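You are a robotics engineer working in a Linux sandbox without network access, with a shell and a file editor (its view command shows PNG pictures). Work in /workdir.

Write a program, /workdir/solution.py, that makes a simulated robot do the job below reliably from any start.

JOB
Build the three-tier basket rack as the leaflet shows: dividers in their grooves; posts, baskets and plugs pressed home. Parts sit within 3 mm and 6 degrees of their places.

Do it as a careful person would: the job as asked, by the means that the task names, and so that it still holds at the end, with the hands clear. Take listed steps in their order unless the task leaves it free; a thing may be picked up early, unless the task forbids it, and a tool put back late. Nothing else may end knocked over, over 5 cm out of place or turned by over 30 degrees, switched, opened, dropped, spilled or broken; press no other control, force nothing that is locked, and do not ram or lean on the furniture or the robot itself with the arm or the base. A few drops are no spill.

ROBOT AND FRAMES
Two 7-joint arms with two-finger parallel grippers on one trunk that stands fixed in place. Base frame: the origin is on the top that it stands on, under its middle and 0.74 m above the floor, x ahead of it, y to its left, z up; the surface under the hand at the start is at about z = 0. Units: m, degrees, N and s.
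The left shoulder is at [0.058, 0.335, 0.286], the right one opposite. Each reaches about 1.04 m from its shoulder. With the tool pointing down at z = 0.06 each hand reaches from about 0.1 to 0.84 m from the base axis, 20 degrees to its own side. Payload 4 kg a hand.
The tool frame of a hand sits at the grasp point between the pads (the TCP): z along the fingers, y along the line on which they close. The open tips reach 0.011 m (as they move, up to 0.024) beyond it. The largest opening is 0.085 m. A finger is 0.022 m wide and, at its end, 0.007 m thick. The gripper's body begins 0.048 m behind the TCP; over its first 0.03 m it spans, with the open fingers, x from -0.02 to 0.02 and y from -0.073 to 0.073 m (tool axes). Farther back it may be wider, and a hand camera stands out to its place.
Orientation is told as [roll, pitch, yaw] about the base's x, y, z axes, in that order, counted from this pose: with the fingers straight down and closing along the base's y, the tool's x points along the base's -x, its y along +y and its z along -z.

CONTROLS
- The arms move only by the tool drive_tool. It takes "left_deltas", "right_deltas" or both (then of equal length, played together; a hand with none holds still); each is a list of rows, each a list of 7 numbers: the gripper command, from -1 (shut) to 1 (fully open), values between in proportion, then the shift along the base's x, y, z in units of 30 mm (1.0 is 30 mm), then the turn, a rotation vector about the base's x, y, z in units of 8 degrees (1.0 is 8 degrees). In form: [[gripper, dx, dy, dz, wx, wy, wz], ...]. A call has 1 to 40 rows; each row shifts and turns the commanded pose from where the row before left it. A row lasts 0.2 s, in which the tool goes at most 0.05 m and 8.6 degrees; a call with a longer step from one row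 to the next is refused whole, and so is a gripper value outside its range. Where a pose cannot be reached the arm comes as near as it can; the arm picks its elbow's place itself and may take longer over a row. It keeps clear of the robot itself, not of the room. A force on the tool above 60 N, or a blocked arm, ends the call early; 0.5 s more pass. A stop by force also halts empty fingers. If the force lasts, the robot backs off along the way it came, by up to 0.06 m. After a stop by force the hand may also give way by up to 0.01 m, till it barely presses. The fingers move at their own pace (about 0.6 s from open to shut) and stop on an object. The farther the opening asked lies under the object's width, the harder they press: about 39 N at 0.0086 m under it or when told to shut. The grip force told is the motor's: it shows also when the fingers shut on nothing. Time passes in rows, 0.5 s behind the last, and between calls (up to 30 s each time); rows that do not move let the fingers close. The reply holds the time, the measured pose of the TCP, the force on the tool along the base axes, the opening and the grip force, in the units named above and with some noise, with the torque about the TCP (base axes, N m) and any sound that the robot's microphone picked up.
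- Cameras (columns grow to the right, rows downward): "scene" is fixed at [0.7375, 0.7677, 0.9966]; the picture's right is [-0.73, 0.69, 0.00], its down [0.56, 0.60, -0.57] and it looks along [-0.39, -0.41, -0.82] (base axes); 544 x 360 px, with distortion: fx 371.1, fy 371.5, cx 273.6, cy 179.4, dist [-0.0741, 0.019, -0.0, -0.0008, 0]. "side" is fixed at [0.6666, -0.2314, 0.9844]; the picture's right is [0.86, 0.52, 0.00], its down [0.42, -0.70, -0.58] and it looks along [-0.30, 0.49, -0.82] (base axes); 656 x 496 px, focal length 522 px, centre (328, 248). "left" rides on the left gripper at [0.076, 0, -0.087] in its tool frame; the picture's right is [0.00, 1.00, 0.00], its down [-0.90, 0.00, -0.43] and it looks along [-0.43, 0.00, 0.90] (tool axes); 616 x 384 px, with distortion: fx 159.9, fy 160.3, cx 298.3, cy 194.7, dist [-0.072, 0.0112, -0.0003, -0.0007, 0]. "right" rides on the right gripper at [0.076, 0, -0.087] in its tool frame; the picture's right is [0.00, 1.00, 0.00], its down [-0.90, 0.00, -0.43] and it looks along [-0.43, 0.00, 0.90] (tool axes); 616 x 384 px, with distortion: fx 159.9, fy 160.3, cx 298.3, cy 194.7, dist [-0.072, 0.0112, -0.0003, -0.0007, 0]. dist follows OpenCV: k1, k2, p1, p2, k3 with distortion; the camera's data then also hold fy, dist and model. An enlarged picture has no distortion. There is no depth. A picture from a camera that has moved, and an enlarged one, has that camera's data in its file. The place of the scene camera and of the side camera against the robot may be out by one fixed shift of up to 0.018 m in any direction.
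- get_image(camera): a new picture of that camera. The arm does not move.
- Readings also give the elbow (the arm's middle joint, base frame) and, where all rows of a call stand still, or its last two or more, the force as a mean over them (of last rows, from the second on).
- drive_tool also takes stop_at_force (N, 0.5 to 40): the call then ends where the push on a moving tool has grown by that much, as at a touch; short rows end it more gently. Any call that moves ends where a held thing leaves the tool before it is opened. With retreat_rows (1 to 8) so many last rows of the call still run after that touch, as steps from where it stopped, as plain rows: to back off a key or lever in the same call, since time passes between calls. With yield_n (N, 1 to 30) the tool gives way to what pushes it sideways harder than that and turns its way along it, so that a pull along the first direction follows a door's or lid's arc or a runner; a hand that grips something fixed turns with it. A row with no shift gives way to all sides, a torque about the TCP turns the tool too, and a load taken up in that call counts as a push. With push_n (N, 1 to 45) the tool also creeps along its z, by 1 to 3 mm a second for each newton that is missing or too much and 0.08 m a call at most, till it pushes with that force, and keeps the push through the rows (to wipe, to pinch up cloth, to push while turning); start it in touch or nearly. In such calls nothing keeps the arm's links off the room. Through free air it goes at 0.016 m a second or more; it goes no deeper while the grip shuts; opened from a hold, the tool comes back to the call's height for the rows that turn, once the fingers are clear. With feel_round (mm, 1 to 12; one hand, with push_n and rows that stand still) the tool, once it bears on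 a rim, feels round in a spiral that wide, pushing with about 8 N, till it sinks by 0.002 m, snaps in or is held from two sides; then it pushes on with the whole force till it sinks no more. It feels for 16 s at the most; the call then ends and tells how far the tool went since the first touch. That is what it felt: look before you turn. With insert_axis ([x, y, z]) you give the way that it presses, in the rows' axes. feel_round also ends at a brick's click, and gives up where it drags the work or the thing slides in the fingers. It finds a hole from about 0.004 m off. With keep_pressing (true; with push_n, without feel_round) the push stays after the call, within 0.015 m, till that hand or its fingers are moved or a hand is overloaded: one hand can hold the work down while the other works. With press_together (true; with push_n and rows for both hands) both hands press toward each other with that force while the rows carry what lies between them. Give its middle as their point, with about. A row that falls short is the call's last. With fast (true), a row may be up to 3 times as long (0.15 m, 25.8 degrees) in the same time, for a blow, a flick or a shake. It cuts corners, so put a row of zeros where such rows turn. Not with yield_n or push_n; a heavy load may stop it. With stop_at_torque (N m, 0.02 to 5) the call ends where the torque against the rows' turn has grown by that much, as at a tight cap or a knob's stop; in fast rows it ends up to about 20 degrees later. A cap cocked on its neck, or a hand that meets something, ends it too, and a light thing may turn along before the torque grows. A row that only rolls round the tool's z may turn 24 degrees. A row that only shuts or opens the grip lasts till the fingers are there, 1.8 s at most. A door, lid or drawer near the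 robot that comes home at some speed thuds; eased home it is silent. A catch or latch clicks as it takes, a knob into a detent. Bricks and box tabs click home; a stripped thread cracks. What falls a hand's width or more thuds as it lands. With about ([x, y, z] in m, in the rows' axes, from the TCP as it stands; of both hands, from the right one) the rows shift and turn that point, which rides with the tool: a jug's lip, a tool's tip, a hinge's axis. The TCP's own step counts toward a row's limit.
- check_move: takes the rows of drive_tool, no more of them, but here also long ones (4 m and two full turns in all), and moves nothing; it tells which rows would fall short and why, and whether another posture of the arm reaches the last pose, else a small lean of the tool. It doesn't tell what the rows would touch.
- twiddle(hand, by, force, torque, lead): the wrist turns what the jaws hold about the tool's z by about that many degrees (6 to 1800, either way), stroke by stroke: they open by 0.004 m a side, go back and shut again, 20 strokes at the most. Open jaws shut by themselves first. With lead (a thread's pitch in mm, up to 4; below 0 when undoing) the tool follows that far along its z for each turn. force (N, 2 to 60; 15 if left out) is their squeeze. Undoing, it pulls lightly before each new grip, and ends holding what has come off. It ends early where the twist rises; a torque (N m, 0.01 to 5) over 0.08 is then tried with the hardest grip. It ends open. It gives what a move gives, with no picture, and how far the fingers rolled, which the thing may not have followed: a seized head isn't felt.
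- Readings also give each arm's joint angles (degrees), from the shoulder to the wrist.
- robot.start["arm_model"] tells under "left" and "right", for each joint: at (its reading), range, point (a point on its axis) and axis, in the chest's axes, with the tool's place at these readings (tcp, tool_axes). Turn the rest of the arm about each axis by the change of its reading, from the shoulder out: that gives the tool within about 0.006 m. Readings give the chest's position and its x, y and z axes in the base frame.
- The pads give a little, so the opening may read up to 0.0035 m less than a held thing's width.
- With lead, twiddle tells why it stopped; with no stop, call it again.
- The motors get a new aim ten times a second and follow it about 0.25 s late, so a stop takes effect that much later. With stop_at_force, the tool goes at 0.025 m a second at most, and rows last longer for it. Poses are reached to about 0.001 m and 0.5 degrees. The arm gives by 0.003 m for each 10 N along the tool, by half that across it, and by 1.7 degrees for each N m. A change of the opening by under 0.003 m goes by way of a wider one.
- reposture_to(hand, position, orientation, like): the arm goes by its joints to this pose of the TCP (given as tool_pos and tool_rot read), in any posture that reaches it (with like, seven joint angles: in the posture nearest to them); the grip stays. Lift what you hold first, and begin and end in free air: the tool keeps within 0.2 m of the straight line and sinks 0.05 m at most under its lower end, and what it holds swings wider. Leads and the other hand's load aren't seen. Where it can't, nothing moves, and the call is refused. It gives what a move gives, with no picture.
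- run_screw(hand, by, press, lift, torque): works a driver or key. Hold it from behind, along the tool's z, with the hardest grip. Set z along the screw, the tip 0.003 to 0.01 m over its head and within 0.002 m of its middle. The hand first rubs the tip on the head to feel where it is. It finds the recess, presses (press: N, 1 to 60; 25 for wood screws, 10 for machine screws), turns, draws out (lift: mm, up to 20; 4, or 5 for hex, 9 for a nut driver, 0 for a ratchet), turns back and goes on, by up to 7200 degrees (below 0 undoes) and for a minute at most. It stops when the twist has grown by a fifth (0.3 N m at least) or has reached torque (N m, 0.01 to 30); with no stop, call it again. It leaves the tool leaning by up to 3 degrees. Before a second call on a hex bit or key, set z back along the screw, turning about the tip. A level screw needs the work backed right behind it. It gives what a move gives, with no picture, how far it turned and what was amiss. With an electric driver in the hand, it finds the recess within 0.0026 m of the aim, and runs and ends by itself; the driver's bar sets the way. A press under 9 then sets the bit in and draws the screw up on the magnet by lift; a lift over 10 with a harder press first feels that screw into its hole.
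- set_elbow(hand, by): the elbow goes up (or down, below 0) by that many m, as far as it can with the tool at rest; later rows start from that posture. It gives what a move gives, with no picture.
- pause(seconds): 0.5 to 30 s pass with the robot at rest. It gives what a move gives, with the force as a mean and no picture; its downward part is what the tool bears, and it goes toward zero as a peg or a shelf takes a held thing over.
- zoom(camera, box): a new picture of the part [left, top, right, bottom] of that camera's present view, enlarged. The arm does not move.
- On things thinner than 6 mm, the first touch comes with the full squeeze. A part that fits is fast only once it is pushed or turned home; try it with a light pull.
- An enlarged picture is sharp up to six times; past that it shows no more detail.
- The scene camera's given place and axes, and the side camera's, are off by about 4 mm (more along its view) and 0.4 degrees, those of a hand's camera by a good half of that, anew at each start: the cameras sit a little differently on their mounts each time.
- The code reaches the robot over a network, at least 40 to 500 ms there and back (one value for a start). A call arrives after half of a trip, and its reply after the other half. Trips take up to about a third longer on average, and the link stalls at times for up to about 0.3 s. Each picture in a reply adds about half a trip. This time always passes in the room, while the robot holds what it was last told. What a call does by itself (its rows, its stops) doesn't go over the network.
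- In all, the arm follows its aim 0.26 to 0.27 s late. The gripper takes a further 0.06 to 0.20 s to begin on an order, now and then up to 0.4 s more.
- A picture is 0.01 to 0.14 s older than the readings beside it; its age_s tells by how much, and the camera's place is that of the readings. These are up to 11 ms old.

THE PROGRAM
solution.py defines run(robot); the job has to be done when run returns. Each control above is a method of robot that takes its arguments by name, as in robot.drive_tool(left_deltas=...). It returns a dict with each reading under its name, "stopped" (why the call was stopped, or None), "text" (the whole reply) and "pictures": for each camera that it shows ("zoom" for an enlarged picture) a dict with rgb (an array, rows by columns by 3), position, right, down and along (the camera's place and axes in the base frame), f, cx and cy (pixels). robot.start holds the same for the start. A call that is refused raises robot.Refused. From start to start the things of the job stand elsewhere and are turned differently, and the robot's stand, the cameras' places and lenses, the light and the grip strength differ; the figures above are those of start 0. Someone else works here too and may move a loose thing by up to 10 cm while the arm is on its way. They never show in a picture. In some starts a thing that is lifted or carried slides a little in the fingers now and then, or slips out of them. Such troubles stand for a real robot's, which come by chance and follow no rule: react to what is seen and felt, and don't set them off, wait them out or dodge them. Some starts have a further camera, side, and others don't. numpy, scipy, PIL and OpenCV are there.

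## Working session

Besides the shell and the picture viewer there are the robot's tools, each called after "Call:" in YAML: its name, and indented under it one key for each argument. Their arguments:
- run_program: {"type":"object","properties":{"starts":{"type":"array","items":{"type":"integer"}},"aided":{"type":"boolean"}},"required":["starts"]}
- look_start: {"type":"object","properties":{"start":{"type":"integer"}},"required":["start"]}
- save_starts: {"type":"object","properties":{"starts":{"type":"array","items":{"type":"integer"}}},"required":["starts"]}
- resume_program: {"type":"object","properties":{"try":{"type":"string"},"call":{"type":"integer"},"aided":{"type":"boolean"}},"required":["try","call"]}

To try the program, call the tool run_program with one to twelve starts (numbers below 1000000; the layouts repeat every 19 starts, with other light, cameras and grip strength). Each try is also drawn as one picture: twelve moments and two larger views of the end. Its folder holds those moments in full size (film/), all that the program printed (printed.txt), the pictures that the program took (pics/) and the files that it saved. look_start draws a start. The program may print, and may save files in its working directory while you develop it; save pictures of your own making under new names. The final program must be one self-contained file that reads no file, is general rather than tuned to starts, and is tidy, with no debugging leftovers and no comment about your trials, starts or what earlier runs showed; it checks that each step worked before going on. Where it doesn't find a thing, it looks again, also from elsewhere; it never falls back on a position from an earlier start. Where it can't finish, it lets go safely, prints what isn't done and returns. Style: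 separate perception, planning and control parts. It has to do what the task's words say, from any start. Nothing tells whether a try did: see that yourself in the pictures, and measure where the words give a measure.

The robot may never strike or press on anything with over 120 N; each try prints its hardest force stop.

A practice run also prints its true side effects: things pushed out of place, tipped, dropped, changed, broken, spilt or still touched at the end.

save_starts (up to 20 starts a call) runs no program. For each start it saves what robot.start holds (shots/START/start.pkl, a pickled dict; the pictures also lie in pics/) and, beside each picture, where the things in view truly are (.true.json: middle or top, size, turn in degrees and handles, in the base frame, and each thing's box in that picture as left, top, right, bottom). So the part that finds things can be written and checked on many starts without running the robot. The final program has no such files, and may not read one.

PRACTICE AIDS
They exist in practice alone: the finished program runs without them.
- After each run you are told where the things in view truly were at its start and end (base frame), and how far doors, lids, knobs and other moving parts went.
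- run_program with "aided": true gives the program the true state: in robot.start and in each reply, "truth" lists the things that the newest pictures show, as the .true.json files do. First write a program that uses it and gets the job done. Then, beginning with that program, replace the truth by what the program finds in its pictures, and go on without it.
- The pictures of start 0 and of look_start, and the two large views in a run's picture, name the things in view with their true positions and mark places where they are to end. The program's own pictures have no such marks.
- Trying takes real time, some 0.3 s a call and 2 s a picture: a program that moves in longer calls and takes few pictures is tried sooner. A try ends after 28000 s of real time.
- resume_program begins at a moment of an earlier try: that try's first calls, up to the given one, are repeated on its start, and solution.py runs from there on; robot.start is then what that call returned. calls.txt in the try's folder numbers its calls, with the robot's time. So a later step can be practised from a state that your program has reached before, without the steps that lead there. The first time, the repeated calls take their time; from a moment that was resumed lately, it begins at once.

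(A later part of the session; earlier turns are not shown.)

```bash
cd /workdir && cat src/60_job.py
```

```text
# ======================================================================================
# The job
# ======================================================================================

class Builder:
    """Takes the leaflet's steps."""

    ENTRY = {"post": SPIGOT, "plug": PLUG_HEIGHT - PLUG_DOME, "basket": 0.010, "divider": 0.045}
    MOST_FAILURES = 12

    def __init__(self, robot):
        self.workshop = Workshop()
        self.station = Station(robot, self.workshop)
        self.scout = Scout(self.station, self.workshop)
        self.steps = leaflet()
        self.slots = [slot for step in self.steps for slot in step]

    @property
    def due_slots(self):
        """The open slots of the first step that is not done."""
        return next(filter(None, ([slot for slot in step if not slot.done] for step in self.steps)), [])

    @property
    def loaded_arm(self):
        return next((arm for arm in self.station.arms.values() if arm.load), None)

    def seat_of(self, slot):
        return self.workshop.basket(slot.base).pose @ slot.pose

    def build(self):
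        self.scout.survey()
        failures, trouble = Counter(), None
        while slots := self.due_slots:
            try:
                if trouble:
                    self.recover(trouble, slots)
                elif any(slot.part for slot in slots):
                    self.secure(next(slot for slot in slots if slot.part))
                else:
                    self.fill_one(slots)
                trouble = None
            except Trouble as new:
                trouble = new
                print(f"{slots[0].name}: {trouble}")
                failures[slots[0].name] += 1
                if failures[slots[0].name] > self.MOST_FAILURES:
                    raise Hopeless("a step keeps failing") from trouble

    def recover(self, trouble, slots):
        """Finds a lost part again. One with which the hand keeps failing is put down, and looked at anew."""
        if arm := self.loaded_arm:
            arm.load.doubts += 1
            if arm.load.doubts > 2:
                raise Lost(self.put_down(arm), "was put down")
        elif isinstance(trouble, Lost):
            self.workshop.parts.remove(trouble.part)
            part = self.scout.find(trouble.part.kind, trouble.part.colour, trouble.place, [self.seat_of(slot) for slot in slots])
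            for slot in slots:
                if part and has_entered(part.kind, part.pose, self.seat_of(slot)):
                    slot.part = part

    def fill_one(self, slots):
        kind, colour, base = slots[0].kind, slots[0].colour, self.workshop.basket(slots[0].base)
        seats = [self.seat_of(slot) for slot in slots]
        if not self.loaded_arm:
            hand, grasp = self.choose_grasp(kind, colour, seats)
            if kind == "basket" and grasp.part.pose[2, 3] < base.pose[2, 3] + BASKET_HEIGHT:
                self.check_tier(slots[0], hand, grasp)
            self.fetch(hand, grasp)
        if self.loaded_arm.load.hold.passing:
            self.hand_over(self.loaded_arm, seats)
        self.insert(self.loaded_arm, *self.bring(self.loaded_arm, base, slots))

    def check_tier(self, slot, hand, grasp):
        """Looks whether the tier under a basket's slot is whole, and aims the slot at the tops of its posts. The hand looks
        turned as it will hold the basket, so that its camera errs alike both times. If the basket had gone astray, it may
        have struck the dividers."""
        arm, base = self.station.arms[hand], self.workshop.basket(slot.base)
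        posts, dividers = ([below for below in self.slots if (below.base, below.kind) == (slot.base, kind)] for kind in ("post", "divider"))
        load = Load(grasp.part, inverse(grasp.hold.pose), grasp.hold)
        tool = plan_seat(arm.planner, grasp.posture, load, [self.seat_of(slot)])[1] @ grasp.hold.pose
        poses = self.scout.measure_posts(base, [post.pose for post in posts], hand, yaw_of(tool))
        poses += [self.scout.inspect("divider", "", self.seat_of(divider)) for divider in dividers if grasp.part.examined]
        for below, pose in zip(posts + dividers, poses):
            below.done = pose is not None and is_home(below.kind, pose, self.seat_of(below))
        if not all(below.done for below in posts + dividers):
            raise Trouble("a part under it is no longer home")
        slot.pose = fit_on_points(pose_of(TIER * UP), SOCKETS, transform(inverse(base.pose), np.array(poses)[:4, :3, 3]))

    # --- Taking a part ---

    def choose_grasp(self, kind, colour, seats):
        """The hand and grasp for one of the loose parts."""
        if not self.workshop.loose(kind, colour) and not self.scout.find(kind, colour, None, seats):
            raise Hopeless(f"a {colour or 'further'} {kind} is not to be seen")
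        for part in self.workshop.in_turn(kind, colour):
            grasps = {hand: plan_grasp(arm.planner.alone(), arm.posture, part, seats) for hand, arm in self.station.arms.items()}
            for hand in sorted(filter(grasps.get, HANDS), key=lambda hand: grasps[hand].cost + 0.6 * self.station.is_parked(hand)):
                arm, grasp = self.station.arms[hand], grasps[hand]
                if arm.planner.alone().route(arm.posture, grasp.posture, grasp.hold.opening):
                    return hand, grasp
        raise Lost(part, "cannot be taken where it is thought to be")

    def fetch(self, hand, grasp):
        """Takes and lifts a loose part, after a last look at it."""
        arm, part, kind = self.station.use(hand), grasp.part, grasp.part.kind
        arm.set_opening(grasp.hold.opening)
        above = shifted(grasp.pose, grasp.retreat + 0.06 * (kind == "divider" and not part.examined) * grasp.pose[:3, 1])
        arm.travel(above, arm.linkage.solve(above, near=grasp.posture)[0][0])
        examined, part.examined = part.examined, False
        if not examined and not self.scout.confirm(hand, part):
            raise Lost(part, "is not where it was seen")
        load = self.grip(arm, grasp)
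        self.workshop.vacant.append(Part(kind, part.pose))
        arm.load, start = load, arm.pose
        if arm.probe(grasp.retreat, 12):
            arm.probe((start - arm.pose)[:3, 3], 4)
            self.let_go(arm, self.workshop.vacant.pop().pose, False)
            raise Lost(part, "does not come free")

    def grip(self, arm, grasp):
        """Moves the open fingers round a part and shuts them on it; gives the load."""
        hold, way = grasp.hold, -unit(grasp.retreat)
        arm.move_to(shifted(grasp.pose, grasp.retreat))
        goal = shifted(grasp.pose, -0.008 * hold.feels * way)
        arm.probe((goal - arm.pose)[:3, 3], 6)
        blocked = (goal - arm.pose)[:3, 3] @ way > 0.003
        if not blocked:
            if gap_between(goal, arm.pose) > 0.0012:
                arm.move_to(goal)
            if hold.feels:
                arm.probe(0.012 * way, 2.5)
            arm.set_opening(0)
        if blocked or abs(arm.opening - hold.width) > min(0.004, 0.6 * hold.width):
            width = arm.opening
            arm.planner.shunned.append(grasp.pose)
            arm.set_opening(hold.opening)
            arm.glide(grasp.retreat)
            raise Lost(grasp.part, "was missed: the fingers " + ("met something" if blocked else f"shut at {width * 1000:.0f} mm"))
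        miss = (inverse(arm.pose) @ grasp.pose)[:3, 3] * (1, 0, 1)
        return Load(grasp.part, shifted(inverse(hold.pose), miss), hold, int(lean_of(grasp.part.pose) > 2))

    def hand_over(self, giver, seats):
        """Passes a part that was picked up from a fall to the other hand, which takes it by its top."""
        taker, load = self.station.other(giver.hand), giver.load
        places = seats + [place.pose for place in self.workshop.stands(load.part.kind)]
        self.station.use(giver.hand)
        offer = plan_offer(giver.planner, taker.planner, giver.posture, taker.posture, load, places)
        if offer is None:
            raise Trouble(f"the hands cannot meet to pass the {load.part.name}")
        giver.travel(*offer)
        self.scout.measure_load(giver)
        planner = self.station.mind(taker.hand).planner
        grasp = plan_grasp(planner, taker.posture, load.part, seats, True) or plan_grasp(planner, taker.posture, load.part, places, True)
        if grasp is None:
            raise Trouble(f"the {taker.hand} hand cannot get at the {load.part.name}")
        taker.set_opening(grasp.hold.opening)
        taker.travel(shifted(grasp.pose, grasp.retreat), grasp.posture)
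        taken = self.grip(taker, grasp)
        giver.load, taker.load = None, replace(taken, doubts=1)
        giver.set_opening(load.hold.opening)
        giver.glide(-0.06 * giver.pose[:3, 2])

    # --- Putting it in ---

    def bring(self, arm, base, slots):
        """Carries the load above one of the slots; gives that slot and the part's pose in it."""
        kind = arm.load.part.kind
        for _ in range(3):
            plan = plan_seat(self.station.use(arm.hand).planner, arm.posture, arm.load, [self.seat_of(slot) for slot in slots])
            if plan is None:
                raise Lost(self.put_down(arm), f"cannot be brought to its place by the {arm.hand} hand")
            which, seat, posture = plan
            local, before = inverse(base.pose) @ seat, arm.load.pose
            arm.travel(shifted(seat @ inverse(before), HOVER[kind] * UP), posture)
            self.scout.measure_load(arm)
            if angle_between(before, arm.load.pose) < 5:
                break
        if kind != "basket":
            self.scout.measure_basket(base, self.station.cameras[arm.hand].view(transform(base.pose, HOLES), 2))
        return slots[which], base.pose @ local

    def _has_gone_in(self, arm, seat, snaps):
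        """Whether a load that has touched down is in its place in the rack; a post or plug is pressed to find out."""
        kind = arm.load.part.kind
        if kind == "basket":
            self.scout.measure_load(arm)
        elif kind != "divider":
            arm.push_down(14)
        most = {"basket": 0.006, "divider": 0.008}.get(kind, 0.005)
        return self.station.link.snaps > snaps or misplacement(kind, arm.load_pose, seat)[1] < most

    def feel_into(self, arm, seat, doubts, is_in):
        """Lowers the load toward a seat, feeling round for it until it is in; tells whether it got there."""
        kind = arm.load.part.kind
        clear = self.ENTRY[kind] + 0.007
        for offset in search_pattern(kind, seat, doubts):
            arm.move_to(shifted(seat @ inverse(arm.load.pose), offset + clear * UP), 0.0007)
            if arm.probe(-(clear + 0.008) * UP, 4) and is_in():
                return True
            arm.probe((seat[2, 3] + clear - arm.load_pose[2, 3]) * UP, 8)
        arm.glide((HOVER[kind] - clear) * UP)
        return False

    def insert(self, arm, slot, seat):
        """Sets the load into its place and lets go of it there. Only what has snapped home is done with."""
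        snaps = self.station.link.snaps
        if not self.feel_into(arm, seat, arm.load.doubts, lambda: self._has_gone_in(arm, seat, snaps)):
            raise Trouble(f"the {arm.load.part.name} did not go in")
        slot.part = self.let_go(arm, seat, True)
        slot.done = slot.kind in ("post", "plug") and self.station.link.snaps > snaps

    def let_go(self, arm, pose, fitted):
        part, hold, arm.load = arm.load.part, arm.load.hold, None
        part.pose, part.fitted = pose, fitted
        arm.set_opening(hold.opening)
        arm.glide(HOVER[part.kind] * UP)
        return part

    def secure(self, slot):
        """Makes sure by sight and by pressing on it that the part in a slot is home."""
        part, slot.part = slot.part, None
        kind, seat = part.kind, turned_like(part.kind, self.seat_of(slot), part.pose)
        part.fitted, felt_home = False, False
        for presses in range(3):
            pose = self.scout.inspect(kind, part.colour, seat)
            if pose is None:
                raise Lost(part, "is not in its place")
            part.pose, part.examined = pose, True
            if not has_entered(kind, pose, seat):
                break
            if (felt_home and lean_of(pose) < 1.5) or (is_home(kind, pose, seat) and (presses or kind == "divider")):
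                part.pose, part.fitted, part.examined = shifted(seat, (pose - seat)[:3, 3] * (1, 1, 0)), True, False
                slot.part, slot.done = part, True
                return
            felt_home = self.press(part, seat[2, 3] - pose[2, 3], self.workshop.basket(slot.base)) < 0.0015
        raise Trouble(f"the {part.name} is not home")

    def press(self, part, sink, base):
        """Presses a finger tip on the middle of a part that should sink by so much; gives how far it stayed above that."""
        place, retreat = transform(part.pose, (0, 0, FLOOR_LEVEL if part.kind == "basket" else 0)), 0.035 * UP
        plans = {hand: plan_press(arm.planner.alone(), arm.posture, place, retreat, [part, base])
                 for hand, arm in self.station.arms.items()}
        hand = min(HANDS, key=lambda hand: plans[hand][0] + 1.5 * self.station.is_parked(hand) if plans[hand] else np.inf)
        if plans[hand] is None:
            raise Trouble(f"no hand reaches the top of the {part.name}")
        _, goal, posture = plans[hand]
        arm = self.station.use(hand)
        arm.set_opening(0)
        arm.travel(shifted(goal, retreat), posture)
        touched = arm.probe(-retreat + (sink - 0.004) * UP, 3)
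        if touched:
            arm.push_down(14)
        height = arm.pose[2, 3] - goal[2, 3] - sink
        arm.glide(retreat + 0.02 * UP)
        return height if touched else np.inf

    # --- Letting go without a result ---

    def put_down(self, arm):
        """Sets the load where such a part stood; one that is not yet held by its top goes back where it lay."""
        kind = arm.load.part.kind
        places = self.workshop.vacant[-1:] if arm.load.hold.passing else self.workshop.stands(kind)
        plan = places and plan_seat(self.station.use(arm.hand).planner, arm.posture, arm.load, [place.pose for place in places])
        if not plan:
            raise Trouble(f"there is no place to put the {arm.load.part.name} down")
        which, seat, posture = plan
        arm.travel(shifted(seat @ inverse(arm.load.pose), HOVER[kind] * UP), posture)
        if not self.feel_into(arm, seat, 2, lambda: kind in ("basket", "plug") or arm.load_pose[2, 3] - seat[2, 3] < 0.005):
            raise Trouble(f"the {arm.load.part.name} did not go back into its holder")
        self.workshop.vacant.remove(places[which])
        return self.let_go(arm, seat, False)

    def lower(self, arm):
        """Lowers the load where it is, until something bears it."""
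        for _ in range(4):
            if arm.probe(-0.12 * UP, 4):
                break
        self.let_go(arm, arm.load_pose, False)

    def finish(self):
        """Leaves both hands empty and clear of the work."""
        for release in (self.put_down, self.lower):
            if self.loaded_arm:
                with reporting():
                    release(self.loaded_arm)
        for hand in HANDS:
            with reporting():
                self.station.park(hand)


@contextmanager
def reporting():
    try:
        yield
    except (Trouble, Hopeless) as trouble:
        print(f"Stopped: {trouble}.")


def run(robot):
    builder = Builder(robot)
    with reporting():
        builder.build()
    builder.finish()
    for slot in builder.slots:
        if not slot.done:
            print(f"Not done: the {slot.name}.")
    if not builder.due_slots:
        print("The rack is built.")
```

```bash
cd /workdir && cat src/20_perception.py
```

```text
# ======================================================================================
# Perception: parts' poses from pictures
# ======================================================================================

class View:
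    """An undistorted picture. mount is the correction of its camera's pose, shared by all its pictures."""

    def __init__(self, picture, mount):
        self.rgb = np.asarray(picture["rgb"], np.uint8)
        axes = Rotation.from_matrix(np.column_stack([picture["right"], picture["down"], picture["along"]]))
        self.told = pose_of(picture["position"], axes.as_matrix())
        self.mount = mount
        self.focal = np.array([picture["f"], picture.get("fy", picture["f"])], float)
        self.centre = np.array([picture["cx"], picture["cy"]], float)
        self.size = np.array(self.rgb.shape[1::-1])
        self.edges, self.screens, self._poses = {}, [], {}

    @property
    def pose(self):
        key = self.mount.tobytes()
        if key not in self._poses:
            self._poses[key] = nudged(self.told, self.mount)
        return self._poses[key]

    def hide(self, points):
        """Notes that a convex thing with these corners stands in front of what is looked at."""
        pixels = self.project(points)
        self.screens.append(pixels[_hull(pixels)])

    def project(self, points, pose=None):
        pose = self.pose if pose is None else pose
        local = (np.asarray(points, float) - pose[:3, 3]) @ pose[:3, :3]
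        return local[..., :2] / np.maximum(local[..., 2:], 1e-3) * self.focal + self.centre

    def sees(self, points, border=2):
        pixels, ahead = self.project(points), (points - self.pose[:3, 3]) @ self.pose[:3, 2] > 0.01
        return ((pixels > border) & (pixels < self.size - 1 - border)).all(-1) & ahead

    def shows(self, points):
        """Which points lie in the picture and behind none of its screens."""
        shown, pixels = self.sees(points, 3), self.project(points)
        for screen in self.screens:
            shown &= ~_inside(pixels, screen, 3.0)
        return shown

    def on_plane(self, pixels, height):
        """Where the pixels' rays meet the level plane."""
        pose, pixels = self.pose, np.asarray(pixels, float)
        rays = np.concatenate([(pixels - self.centre) / self.focal, np.ones_like(pixels[..., :1])], -1) @ pose[:3, :3].T
        return pose[:3, 3] + rays * (height - pose[2, 3]) / np.minimum(rays[..., 2:], -0.05)

    def flatten(self, image, plane, half, grain):
        """The image as it lies on the x-y plane of a pose; outside the picture it is nan."""
        xs, ys = (np.arange(-round(h / grain), round(h / grain) + 1) * grain for h in half)
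        points = np.stack(np.broadcast_arrays(xs[None], ys[:, None], 0.0), -1)
        return sample(image, self.project(transform(plane, points)), np.nan), points


def sample(image, pixels, outside=0.0):
    grid = np.ascontiguousarray(pixels, np.float32).reshape(-1, pixels.shape[-2], 2)
    pieces = [cv2.remap(image, grid[i:i + 30000], None, cv2.INTER_LINEAR, borderMode=cv2.BORDER_CONSTANT,
                        borderValue=(outside,) * 4) for i in range(0, len(grid), 30000)]
    return np.concatenate(pieces).reshape(pixels.shape[:-1] + image.shape[2:])


def _hull(pixels):
    return cv2.convexHull(np.float32(pixels), returnPoints=False)[:, 0]


def _inside(pixels, corners, margin):
    """Which pixels lie in the convex polygon, grown by the margin."""
    sides = unit(np.roll(corners, -1, 0) - corners)
    reach = pixels[:, None] - corners
    return (sides[:, 0] * reach[..., 1] - sides[:, 1] * reach[..., 0] > -margin).all(1)


def colourfulness(view, colour):
    """How strongly each pixel shows a basket's colour, whatever its brightness."""
    rgb = cv2.GaussianBlur(view.rgb.astype(np.float32), (0, 0), 0.5)
    weights = {"blue": (-1, 0, 1), "pink": (0.8, -2, 1.2), "yellow": (-0.6, 1.6, -1)}[colour]
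    return rgb @ np.float32(weights) / (rgb.sum(2) + 40)


def disc(radius):
    return cv2.getStructuringElement(cv2.MORPH_ELLIPSE, (2 * int(radius) + 1,) * 2)


# --- Baskets: found by colour and outline, measured by the holes in their floors ---

FLOOR_LEVEL = -0.045
HOLE_PITCH = np.array([0.01332, 0.01309])
HOLE_CELLS = np.array([cell for cell in lattice(range(15), range(8)) if tuple(cell) not in ((7, 3), (7, 4))])
HOLES = np.column_stack([(HOLE_CELLS - (7, 3.5)) * HOLE_PITCH, np.full(len(HOLE_CELLS), FLOOR_LEVEL)])
_CORNER = 0.012 * np.array([(np.cos(a), np.sin(a), 0) for a in np.arange(12) * np.pi / 6])
BASKET_HULL = np.vstack([(SOCKETS[:, None] + _CORNER + (0, 0, z)).reshape(-1, 3) for z in (0, -0.022)]
                        + [lattice((-0.106, 0.106), (-0.060, 0.060), (-BASKET_HEIGHT,))])


def basket_outlines(view, colour, top):
    """Level poses of baskets whose outlines fit patches of the colour, the best first."""
    score = colourfulness(view, colour)
    contours = []
    for share, neck in ((0.42, 1), (0.65, 2)):
        mask = (score > max(0.07, share * np.percentile(score, 99))).astype(np.uint8)
        mask = cv2.morphologyEx(cv2.morphologyEx(mask, cv2.MORPH_CLOSE, disc(1)), cv2.MORPH_OPEN, disc(neck))
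        contours += cv2.findContours(mask, cv2.RETR_EXTERNAL, cv2.CHAIN_APPROX_SIMPLE)[0]
    ways = np.array([(np.cos(a), np.sin(a)) for a in np.arange(48) * np.pi / 24]).T
    found = []
    for contour in contours:
        if cv2.contourArea(contour) < 1500:
            continue
        pixels = contour[:, 0].astype(float)
        middle, sides, angle = cv2.minAreaRect(np.float32(view.on_plane(pixels, top)[:, :2] * 1000))
        if not (170 < max(sides) < 340 and 110 < min(sides) < 240):
            continue
        extents = pixels @ ways
        inside = ((pixels > 1) & (pixels < view.size - 2)).all(1)[extents.argmax(0)]

        def misfit(x):
            hull = view.project(transform(level_pose((x[0], x[1], top), x[2]), BASKET_HULL))
            return ((hull @ ways).max(0) - extents.max(0)) * inside

        guess = [middle[0] / 1000, middle[1] / 1000, angle + (0 if sides[0] > sides[1] else 90)]
        fit = least_squares(misfit, guess, loss="cauchy", f_scale=2.0, x_scale=(0.001, 0.001, 0.5))
        found.append((np.abs(fit.fun).mean(), level_pose((fit.x[0], fit.x[1], top), fit.x[2])))
    return [pose for _, pose in sorted(found, key=lambda entry: entry[0])]


def hole_spots(view, colour, pose):
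    """The middles of what look like floor holes, in the frame of a basket at about this pose."""
    grain = 0.0006
    flat, points = view.flatten(colourfulness(view, colour), pose @ pose_of((0, 0, FLOOR_LEVEL)), (0.135, 0.085), grain)
    flat = np.nan_to_num(flat, nan=-1.0)
    window = np.ones((25, 25), np.uint8)
    solid = cv2.morphologyEx(cv2.GaussianBlur(flat, (0, 0), 1.0), cv2.MORPH_CLOSE, window)
    open_ = np.maximum(cv2.morphologyEx(cv2.GaussianBlur(flat, (0, 0), 2.0), cv2.MORPH_OPEN, window), 0)
    mask = (solid > 0.04) & (solid - flat > np.maximum(0.5 * (solid - open_), 0.025))
    mask = cv2.morphologyEx(mask.astype(np.uint8), cv2.MORPH_OPEN, disc(2))
    _, _, stats, middles = cv2.connectedComponentsWithStats(mask, connectivity=4)
    sides, areas = stats[:, 2:4] * grain, stats[:, 4] * grain ** 2
    good = (sides.min(1) > 0.0048) & (sides.max(1) < 0.0122) & (areas > 0.62 * sides.prod(1))
    if good.any():
        good &= areas > 0.68 * np.median(areas[good])
    return np.column_stack([points[0, 0, :2] + middles[good] * grain, np.full(good.sum(), FLOOR_LEVEL)])


def _largest_lattice(spots):
    """The largest group of spots that are each other's neighbours in the floor's grid, with their cells."""
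    steps = (spots[None, :, :2] - spots[:, None, :2]) / HOLE_PITCH
    cells = np.round(steps)
    linked = (np.abs(cells).sum(2) == 1) & (np.linalg.norm(steps - cells, axis=2) < 0.25)
    best, left = {}, set(range(len(spots)))
    while left:
        queue = [left.pop()]
        group = {queue[0]: np.zeros(2)}
        for i in queue:
            for j in left.intersection(np.flatnonzero(linked[i]).tolist()):
                group[j] = group[i] + cells[i, j]
                left.remove(j)
                queue.append(j)
        best = max(best, group, key=len)
    return np.array(list(best)), np.array(list(best.values()))


@dataclass
class Sighting:
    """Floor holes of a basket, matched to pixels of a view."""
    view: View
    holes: np.ndarray
    pixels: np.ndarray
    pose: np.ndarray


FREE = (0.02, 0.02, 0.02, 0.15, 0.15, 0.15)
STANDING = (0.02, 0.02, 0.00002, 0.0002, 0.0002, 0.15)


def _softened(misses, scale):
    return misses / (1 + (misses / scale) ** 2) ** 0.25


def _fit_holes(view, pose, holes, pixels, doubt):
    def misfit(step):
        return np.r_[_softened((view.project(transform(nudged(pose, step), holes)) - pixels).ravel(), 0.5), 0.3 * step / doubt]

    return nudged(pose, least_squares(misfit, np.zeros(6), x_scale=0.001, max_nfev=25).x)


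def _matched(view, pose, pixels, within):
    """The floor holes that have a spot within so many m, and those spots' pixels."""
    local = inverse(pose)
    eye, camera = transform(local, view.pose[:3, 3]), local @ view.pose
    rays = np.column_stack([(pixels - view.centre) / view.focal, np.ones(len(pixels))]) @ camera[:3, :3].T
    spots = eye + rays * (FLOOR_LEVEL - eye[2]) / rays[:, 2:]
    gaps = np.linalg.norm(HOLES[:, None] - spots[None], axis=2)
    near = gaps.min(1) < within
    return HOLES[near], pixels[gaps.argmin(1)[near]]


def sight_basket(view, colour, guess, doubt=STANDING, fewest=16):
    """A basket's exact pose near a guess, or None."""
    spots = hole_spots(view, colour, guess)
    if len(spots) < fewest:
        return None
    pixels = view.project(transform(guess, spots))
    members, cells = _largest_lattice(spots)
    if len(members) < 8:
        return None
    cells += np.round(np.median(spots[members, :2] / HOLE_PITCH + (7, 3.5) - cells, axis=0))
    holes = np.column_stack([(cells - (7, 3.5)) * HOLE_PITCH, spots[members, 2]])
    pose = _fit_holes(view, guess, holes, pixels[members], doubt)
    options = [pose @ pose_of((*(shift * HOLE_PITCH), 0)) for shift in lattice(range(-2, 3), range(-1, 2))]
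    pose = max(options, key=lambda option: len(_matched(view, option, pixels, 0.003)[0]) - gap_between(option, guess) / 0.009)
    for within in (0.003, 0.0012):
        holes, matches = _matched(view, pose, pixels, within)
        if len(holes) < fewest:
            return None
        pose = _fit_holes(view, pose, holes, matches, doubt)
        if within == 0.003:
            pixels = view.project(transform(pose, hole_spots(view, colour, pose)))
            if len(pixels) < fewest:
                return None
    return Sighting(view, holes, matches, pose) if np.ptp(holes[:, :2], axis=0).min() > 0.025 else None


def rim_agrees(view, colour, pose):
    """Whether the basket's colour ends at its rim on all sides that are seen, a long and a short one at least.
    The holes alone could be matched one row off."""
    score = colourfulness(view, colour)
    hull = view.project(transform(pose, BASKET_HULL))
    hull, verdicts = hull[_hull(hull)], ([], [])
    for axis, side in itertools.product((0, 1), (-1, 1)):
        rim = np.zeros((13, 3))
        rim[:, axis], rim[:, 1 - axis] = side * RIM[axis], np.linspace(-0.95, 0.95, 13) * RIM[1 - axis]
        inner, outer = transform(pose, rim), transform(pose, rim + 0.012 * side * np.eye(3)[axis])
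        shown = view.shows(inner) & view.shows(outer) & ~_inside(view.project(outer), hull, 1.0)
        if shown.sum() >= 4:
            on, off = (sample(score, view.project(points[shown])[None])[0] for points in (inner, outer))
            verdicts[axis].append(np.mean((on > 0.06) & (off < 0.6 * on)) > 0.45)
    return all(of_axis and all(of_axis) for of_axis in verdicts)


def calibrate(sightings, mounts, top):
    """Corrects the cameras' mounts in place from sightings of one basket that stood still; gives its pose."""
    pose = level_pose((*sightings[0].pose[:2, 3], top), yaw_of(sightings[0].pose))
    which = [[sighting.view.mount is mount for mount in mounts].index(True) for sighting in sightings]
    mount_doubt = np.tile([0.002, 0.002, 0.004] + [0.004] * 3, len(mounts))
    view_doubt = np.tile([0.00025] * 3 + [0.0005] * 3, len(sightings))

    def misfit(x):
        basket = nudged(pose, x[:6])
        shared, own = x[6:6 + len(mount_doubt)], x[6 + len(mount_doubt):]
        errors = [0.3 * shared / mount_doubt, 0.3 * own / view_doubt, 0.3 * x[2:5] / 0.0003]
        for sighting, i, extra in zip(sightings, which, own.reshape(-1, 6)):
            camera = nudged(sighting.view.told, shared[6 * i:6 * i + 6] + extra)
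            misses = (sighting.view.project(transform(basket, sighting.holes), camera) - sighting.pixels).ravel()
            errors.append(0.5 * _softened(misses, 0.7))
        return np.concatenate(errors)

    x = least_squares(misfit, np.zeros(6 + len(mount_doubt) + len(view_doubt)), x_scale=0.001, max_nfev=12).x
    for i, mount in enumerate(mounts):
        mount[:] = x[6 + 6 * i:12 + 6 * i]
    return nudged(pose, x[:6])
```

```bash
cd /workdir && cat src/25_edges.py
```

```text
# --- Posts, plugs and dividers: found and measured by their outlines ---

def _lathe(*profile):
    angles = np.arange(36) * np.pi / 18
    return np.array([(r * np.cos(a), r * np.sin(a), z) for r, z in profile for a in angles])


def _plate(*corners):
    return np.array([(i * x, j * 0.0012, z) for x, z in corners for i in (-1, 1) for j in (-1, 1)])


def _slot(x):
    half = ((-0.0028, 0.0086), (-0.0014, 0.0103), (0.0014, 0.0103), (0.0028, 0.0086))
    return np.array([(x + i * dx, 0, -0.031 + i * dz) for i in (1, -1) for dx, dz in half])


# Each part as convex pieces, and the marks on it: closed lines, with the sides from which they are seen.
PIECES = {
    "post": [_lathe((0.00745, 0), (0.00845, -0.002), (0.00845, -0.0933)),
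             _lathe((0.00665, -0.0933), (0.00665, -0.103), (0.0054, -0.105))],
    "plug": [_lathe((0.0087, 0), (0.0101, -0.0028), (0.0101, -0.0117)),
             _lathe((0.0066, -0.0117), (0.0066, -0.0203), (0.0051, -0.023))],
    "divider": [_plate((0.0613, -0.013), (0.0572, -0.0455), (0.0545, -0.049)), _plate((0.014, 0), (0.0195, -0.013))],
}
MARKS = {
    "post": [(_lathe((0.00645, 0)), [(0, 0, 1)])],
    "plug": [],
    "divider": [(_slot(x), [(0, 1, 0), (0, -1, 0)]) for x in (np.arange(8) - 3.5) * 0.0126],
}


def outline(view, kind, pose, count, whole=False):
    """About so many points (base frame) on the edges that a part shows, each with a second one farther along its edge.
    Unless the whole is asked for, points outside the picture or behind its screens are left out."""
    loops = []
    for piece in PIECES[kind]:
        points = transform(pose, piece)
        loops.append(points[_hull(view.project(points))])
    eye = transform(inverse(pose), view.pose[:3, 3])
    marks = [transform(pose, line) for line, faces in MARKS[kind] if (np.array(faces) @ unit(eye - line[0])).max() > 0.35]
    corners = [view.project(loop) for loop in loops + marks]
    lengths = [np.linalg.norm(np.roll(loop, -1, 0) - loop, axis=1) + 1e-9 for loop in corners]
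    spacing = sum(map(np.sum, lengths)) / count
    in_front = (0, 1) if kind == "divider" else (int(eye[2] < PIECES[kind][0][:, 2].min()),)
    pairs = []
    for i, (loop, length) in enumerate(zip(loops + marks, lengths)):
        ends = np.cumsum(length)
        along = np.arange(spacing / 2, ends[-1], spacing)
        k = np.searchsorted(ends, along)
        sides = (np.roll(loop, -1, 0) - loop)[k]
        spots = loop[k] + (1 - (ends[k] - along) / length[k])[:, None] * sides
        pixels = view.project(spots)
        shown = whole | view.shows(spots)
        for j in in_front if i < len(loops) else ():
            shown &= (j == i) | ~_inside(pixels, corners[j], 1.0)
        pairs.append(np.stack([spots, spots + 0.001 * unit(sides)], 1)[shown])
    return np.concatenate(pairs)


def in_picture(view, pairs):
    """The pixels of an outline's points, and the normals of its edges there."""
    pixels = view.project(pairs)
    return pixels[..., 0, :], unit((pixels[..., 1, :] - pixels[..., 0, :])[..., ::-1] * (1, -1))


def edge_image(view, blur):
    """For each pixel: twice the direction of its edge as a vector no longer than 1, and the edge's strength."""
    if blur not in view.edges:
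        rgb = cv2.GaussianBlur(view.rgb.astype(np.float32), (0, 0), blur)
        total = rgb.sum(2, keepdims=True) + 45
        tones = np.concatenate([np.log(total), rgb @ np.float32([[4, -2], [0, 4], [-4, -2]]) / total], 2)
        gx, gy = (cv2.Sobel(tones, -1, *order, scale=blur / 8) for order in ((1, 0), (0, 1)))
        xx, yy, xy = (gx * gx).sum(2), (gy * gy).sum(2), (gx * gy).sum(2)
        floor = 0.012 ** 2 + 4 * np.median(xx + yy)
        view.edges[blur] = np.dstack([(xx - yy) / (xx + yy + floor), 2 * xy / (xx + yy + floor), np.sqrt(xx + yy)]).astype(np.float32)
    return view.edges[blur]


def _doubled(normals):
    return np.stack([normals[..., 0] ** 2 - normals[..., 1] ** 2, 2 * normals[..., 0] * normals[..., 1]], -1)


def _agreement(view, blur, pixels, normals):
    """How well edges with these normals lie at each set of pixels: 1 at best, 0 by chance."""
    return (sample(edge_image(view, blur), pixels)[..., :2] * _doubled(normals)).sum(-1).mean(-1)


def _blur_for(view, place, length):
    """The blur (px) that evens out so many m at a place."""
    pixels = length * view.focal[0] / np.linalg.norm(place - view.pose[:3, 3])
    return float(2.0 ** np.clip(np.round(np.log2(pixels)), 0, 3))


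def _nearest_edges(view, pixels, normals, reach):
    """For each pixel, how far along its normal the best edge lies, and how clear that edge is (0 to 1)."""
    steps = np.arange(-reach - 0.5, reach + 0.6, 0.5)
    found = sample(edge_image(view, 1.0), pixels[:, None] + steps[:, None] * normals[:, None])
    clear, strength = (found[..., :2] * _doubled(normals)[:, None]).sum(-1)[:, 1:-1], found[..., 2]
    before, here, after = strength[:, :-2], strength[:, 1:-1], strength[:, 2:]
    merit = np.maximum(clear, 0) * here ** 0.3 * ((here >= before) & (here > after)) / (1 + (steps[1:-1] / reach) ** 2)
    at = np.arange(len(pixels)), merit.argmax(1)
    bend = np.maximum(2 * here[at] - before[at] - after[at], 1e-9)
    return steps[1:-1][at[1]] + np.clip(0.25 * (after[at] - before[at]) / bend, -0.5, 0.5), np.where(merit[at] > 0, clear[at], 0)


@dataclass
class Fit:
    """A pose that fits a part's outline; support is the share of the outline that was seen there."""
    pose: np.ndarray
    support: float
    merit: float


class Matcher:
    """Fits a part to views. The part may be off its guess by the doubt: shifts and turns (rad) in a frame."""

    def __init__(self, views, kind, guess, doubt, frame=None):
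        self.views, self.kind, self.doubt = views, kind, np.array(doubt, float)
        self.frame = pose_of(middle_of(kind, guess)) if frame is None else frame
        self.local = inverse(self.frame) @ guess

    def _pose(self, x):
        return nudged(self.frame, x * self.doubt) @ self.local

    def _outlines(self, x, count):
        """The views that show the part at x, each with its outline there."""
        outlines = [(view, outline(view, self.kind, self._pose(x), count)) for view in self.views]
        return [(view, pairs) for view, pairs in outlines if len(pairs) > count / 4]

    def _edges(self, x, reach):
        """For the outlines at x: the gaps (px) to the pictures' edges, how clear those are, and how x changes the gaps."""
        nearby = [self._pose(x + step) @ inverse(self._pose(x)) for step in 0.01 * np.eye(6)]
        for view, pairs in self._outlines(x, 140):
            pixels, normals = in_picture(view, pairs)
            moves = np.stack([view.project(transform(other, pairs[:, 0])) - pixels for other in nearby], 2) / 0.01
            yield *_nearest_edges(view, pixels, normals, reach), np.einsum("pkd,pk->pd", moves, normals)

    def _starts(self, count, samples):
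        """Places within the doubt where the blurred edges agree best, some way apart."""
        tries = np.random.default_rng(0).uniform(-2.2, 2.2, (samples, 6)) * np.linspace(0, 1, samples)[:, None] ** 0.25
        steps = tries * self.doubt
        turns = self.frame[:3, :3] @ Rotation.from_rotvec(steps[:, 3:]).as_matrix()
        scores, shifts = -0.01 * (tries ** 2 * (self.doubt > 0)).sum(1), []
        for view, pairs in self._outlines(np.zeros(6), 70):
            moved = transform(inverse(self.frame), pairs) @ turns.transpose(0, 2, 1)[:, None]
            pixels, normals = in_picture(view, moved + transform(self.frame, steps[:, :3])[:, None, None])
            blur = _blur_for(view, self.frame[:3, 3], 0.12 * self.doubt[:3].max())
            scores = scores + _agreement(view, blur, pixels, normals) / len(self.views)
            shifts.append(((pixels - pixels[0]) * normals[0]).sum(2) / blur)
        starts = []
        while shifts and len(starts) < count and np.isfinite(scores.max()):
            best = scores.argmax()
            starts.append(tries[best])
            scores[np.hstack([shift - shift[best] for shift in shifts]).std(1) < 1.2] = -np.inf
        return starts

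    def refine(self, x=np.zeros(6), reaches=(6, 4, 2.5, 2)):
        for reach in reaches:
            rows = list(self._edges(x, reach))
            if not rows:
                return Fit(self._pose(x), 0.0, 0.0)
            gaps, clear, slopes = (np.concatenate(column) for column in zip(*rows))
            step = np.zeros(6)
            for width in (reach / 1.5, reach / 2.5, reach / 3.5, reach / 3.5):
                weights = 0.3 * clear / (1 + ((gaps - slopes @ step) / width) ** 2) ** 2
                step = np.linalg.solve((slopes.T * weights) @ slopes + np.eye(6), slopes.T @ (weights * gaps) - x)
            x = x + step
        support = float(np.mean(clear * np.exp(-0.5 * ((gaps - slopes @ step) / 0.9) ** 2)))
        return Fit(self._pose(x), support, support - 0.01 * float(x @ x))

    def best(self, starts=4, samples=4000, reaches=(6, 4, 2.5, 2)):
        return best_of(self.refine(x, reaches) for x in [np.zeros(6)] + self._starts(starts, samples))


def best_of(fits):
    return max(fits, key=lambda fit: fit.merit)


# Points that show a part's own colour.
SKINS = {
    "post": lattice((0,), (0,), np.linspace(-0.085, -0.012, 9)),
    "plug": lattice((-0.004, 0, 0.004), (-0.004, 0, 0.004), (-0.004,)),
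    "divider": np.vstack([lattice(np.linspace(-0.05, 0.05, 9), (0,), (-0.016,)), lattice((-0.008, 0, 0.008), (0,), (-0.005,))]),
}


def paleness(view):
    """1 where a pixel is white or grey, 0 where it is coloured or black."""
    rgb = cv2.GaussianBlur(view.rgb.astype(np.float32), (0, 0), 0.7)
    total = rgb.sum(2) + 20
    tint = np.hypot((rgb[..., 0] - rgb[..., 2]) / total - 0.02, 1.3 * (rgb @ np.float32([-1, 2, -1])) / total)
    return (np.clip((0.21 - tint) / 0.07, 0, 1) * np.clip((total - 70) / 50, 0, 1)).astype(np.float32)


def _edge_on(view, kind, pose):
    return kind == "divider" and abs(unit(view.pose[:3, 3] - pose[:3, 3]) @ pose[:3, 1]) < 0.2


def _wood_round(view, kind, pose):
    """The share of a part's outline that has something warmer in colour than the part beside it."""
    def warmth(pixels):
        rgb = sample(view.rgb, pixels[None])[0].astype(float)
        return (rgb[:, 0] - rgb[:, 2]) / (rgb.sum(1) + 20)

    pixels, normals = in_picture(view, outline(view, kind, pose, 200))
    own = np.median(warmth(view.project(transform(pose, SKINS[kind]))))
    return np.mean(np.maximum(warmth(pixels + 3 * normals), warmth(pixels - 3 * normals)) > own + 0.05) if len(pixels) else 0.0


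def _looks_right(view, kind, pose, pale):
    """Whether the picture has the part's colour at the pose. A divider that stands on the board also has wood round it,
    and a plug's top is no darker than what is round it."""
    on_board = lean_of(pose) < 35 and pose[2, 3] < BOARD + HEIGHT[kind] + 0.005
    if _edge_on(view, kind, pose) or (kind == "divider" and on_board and _wood_round(view, kind, pose) < 0.66):
        return False
    pixels = view.project(transform(pose, SKINS[kind]))[None]
    if kind == "plug" and lean_of(pose) < 35:
        light = view.rgb.sum(2, dtype=np.float32)
        around = view.project(transform(pose, _lathe((0.017, -0.006))))[None]
        if np.median(sample(light, pixels)) < 0.85 * np.median(sample(light, around)):
            return False
    return sample(pale, pixels).mean() > 0.45


def _peaks(view, kind, stances, area, pale):
    """Poses at which the outline agrees with the picture better than nearby, the best first."""
    tile, grain = 0.072, 0.003
    low, high = np.array(area[:2]), np.array(area[2:])
    counts = np.ceil((high - low) / tile).astype(int)
    size = (high - low) / counts
    spots = [np.linspace(-side / 2, side / 2, 1 + int(np.ceil(side / grain))) for side in size]
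    shifts, peaks = lattice(*spots, (0,)), []
    for cell, stance in itertools.product(lattice(*map(range, counts)), stances):
        pose = shifted(stance, (*(low + (cell + 0.5) * size), 0))
        if _edge_on(view, kind, pose) or not view.sees(pose[:3, 3] + shifts[::37]).any():
            continue
        likely = np.flatnonzero(sample(pale, view.project(transform(pose, SKINS[kind]) + shifts[:, None])).mean(1) > 0.35)
        if len(likely):
            pairs = outline(view, kind, pose, 60, whole=True)
            scores = np.zeros((len(spots[0]), len(spots[1])), np.float32)
            scores.flat[likely] = _agreement(view, _blur_for(view, pose[:3, 3], 0.0016),
                                             view.project(pairs[:, 0] + shifts[likely, None]), in_picture(view, pairs)[1])
            tops = np.flatnonzero((scores > 0.22) & (scores == cv2.dilate(scores, np.ones((5, 5), np.uint8))))
            peaks += [(scores.flat[i], shifted(pose, shifts[i])) for i in tops]
    return [pose for _, pose in sorted(peaks, key=lambda peak: -peak[0])]


def doubt_for(kind, pose):
    """How far a loose part may be from where a search puts it: shifts and turns (rad) in the base's axes."""
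    if lean_of(pose) > 35:
        return (0.004, 0.004, 0.007, 0.06, 0.06, 0.15 if kind == "plug" else 0.07)
    return (0.003, 0.003, 0.0007, 0, 0, 0.06 * (kind == "divider"))


def search(view, kind, stances, area, hidden_by=(), tries=36):
    """Fits of parts in one of the stances anywhere in an area (least x and y, greatest x and y), the best first.
    Places in line with the parts of hidden_by are left out."""
    pale = paleness(view)
    covers = [view.project(transform(part.pose, BASKET_HULL) if part.kind == "basket"
                           else corners_of(part.kind, part.pose, -0.001)) for part in hidden_by]
    covers = [cover[_hull(cover)] for cover in covers]
    tried, fits = [], []
    for pose in _peaks(view, kind, stances, area, pale):
        middle = middle_of(kind, pose)
        if (sum(np.linalg.norm(middle - other) < 0.022 for other in tried) >= (8 if lean_of(pose) > 35 else 3)
                or any(_inside(view.project(middle[None]), cover, 0.0)[0] for cover in covers)):
            continue
        tried.append(middle)
        fit = Matcher([view], kind, pose, doubt_for(kind, pose)).refine(reaches=(3 * _blur_for(view, middle, 0.0012), 5, 3, 2))
        if view.shows(transform(fit.pose, SKINS[kind])).mean() > 0.6 and _looks_right(view, kind, fit.pose, pale):
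            fits.append(fit)
        if len(tried) == tries:
            break
    return distinct(kind, fits)


def distinct(kind, fits):
    """The best fit at each place, the best first."""
    kept = []
    for fit in sorted(fits, key=lambda fit: -fit.merit):
        if all(np.linalg.norm(middle_of(kind, fit.pose) - middle_of(kind, other.pose)) > 0.022 for other in kept):
            kept.append(fit)
    return kept


def agreed_on(kind, fits):
    """The poses on which fits from several pictures agree, the surest first."""
    def weight(fit):
        return sum(other.support * np.exp(-0.5 * (gap_between(fit.pose, other.pose) / 0.007) ** 2)
                   for other in fits if other.support > 0.38)

    return [fit.pose for fit in distinct(kind, [replace(fit, merit=weight(fit)) for fit in fits]) if fit.merit > 0.82]


def pin_down(views, kind, pose):
    """The best fit in all views of a part that the first shows at about this pose.
    From one view neither its distance nor its lean is known, and its ends look much alike."""
    middle, length = middle_of(kind, pose), pose[:3, 0 if kind == "divider" else 2]
    ray = unit(views[0].pose[:3, 3] - middle)
    across = unit(np.cross(ray, length))
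    frame = pose_of(middle + 0.012 * ray, np.column_stack([np.cross(across, ray), across, ray]))
    doubt = (0.004, 0.003, 0.013, 0.3, 0.25, 0.03) if kind == "divider" else (0.006, 0.001, 0.013, 0, 0.4, 0.02)
    rough = Matcher(views, kind, shifted(pose, 0.012 * ray), doubt, frame).best(8, 12000, (12, 8, 5, 3, 2)).pose
    guesses = [rough, rough @ pose_of((0, 0, -0.062 if kind == "divider" else -HEIGHT[kind]), turned("x", 180))]
    if kind == "plug":
        guesses += [shifted(stance, middle_of(kind, rough) - middle_of(kind, stance)) for stance in standing(kind, 0) + lying(kind, 0)[::2]]
    swing = 0.15 if kind == "plug" else 0.06
    return best_of(Matcher(views, kind, guess, (0.003, 0.003, 0.003, swing, swing, swing)).best(3) for guess in guesses)


def looks_right_in(views, kind, pose):
    return np.mean([_looks_right(view, kind, pose, paleness(view)) for view in views]) >= 0.5


def settled(kind, pose):
    """A fitted pose, made upright if it nearly is; a lying post's or plug's with its x pointing down."""
    if lean_of(pose) < {"plug": 12, "post": 3, "divider": 3}[kind]:
        return level_pose(pose[:3, 3], yaw_of(pose))
    if kind == "divider" or abs(pose[2, 2]) > 0.97:
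        return pose
    side = unit(np.cross(UP, pose[:3, 2]))
    return pose_of(pose[:3, 3], np.column_stack([np.cross(side, pose[:3, 2]), side, pose[:3, 2]]))


def find_basket(views, colour, tops):
    """The pose of a basket that a picture shows as a whole, with its top at about one of the heights, or None."""
    sightings = [sight_basket(view, colour, guess, FREE, 30)
                 for view in views for top in tops for guess in basket_outlines(view, colour, top)]
    sightings = [sighting for sighting in sightings if sighting and rim_agrees(sighting.view, colour, sighting.pose)]
    return at_rest(max(sightings, key=lambda sighting: len(sighting.holes)).pose, tops) if sightings else None


def at_rest(pose, tops):
    """A basket's pose, made level at the nearest of the heights if it is close to that."""
    top = min(tops, key=lambda top: abs(top - pose[2, 3]))
    return level_pose((*pose[:2, 3], top), yaw_of(pose)) if lean_of(pose) < 2.5 and abs(top - pose[2, 3]) < 0.008 else pose


def fit_on_points(pose, local, points):
    """The pose shifted and turned in the level so that its local points come nearest to the points."""
    def misfit(x):
        return (transform(nudged(pose, (x[0], x[1], 0, 0, 0, x[2])), local) - points)[:, :2].ravel() * 1000

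    x = least_squares(misfit, np.zeros(3), x_scale=0.001).x
    return nudged(pose, (x[0], x[1], 0, 0, 0, x[2]))
```

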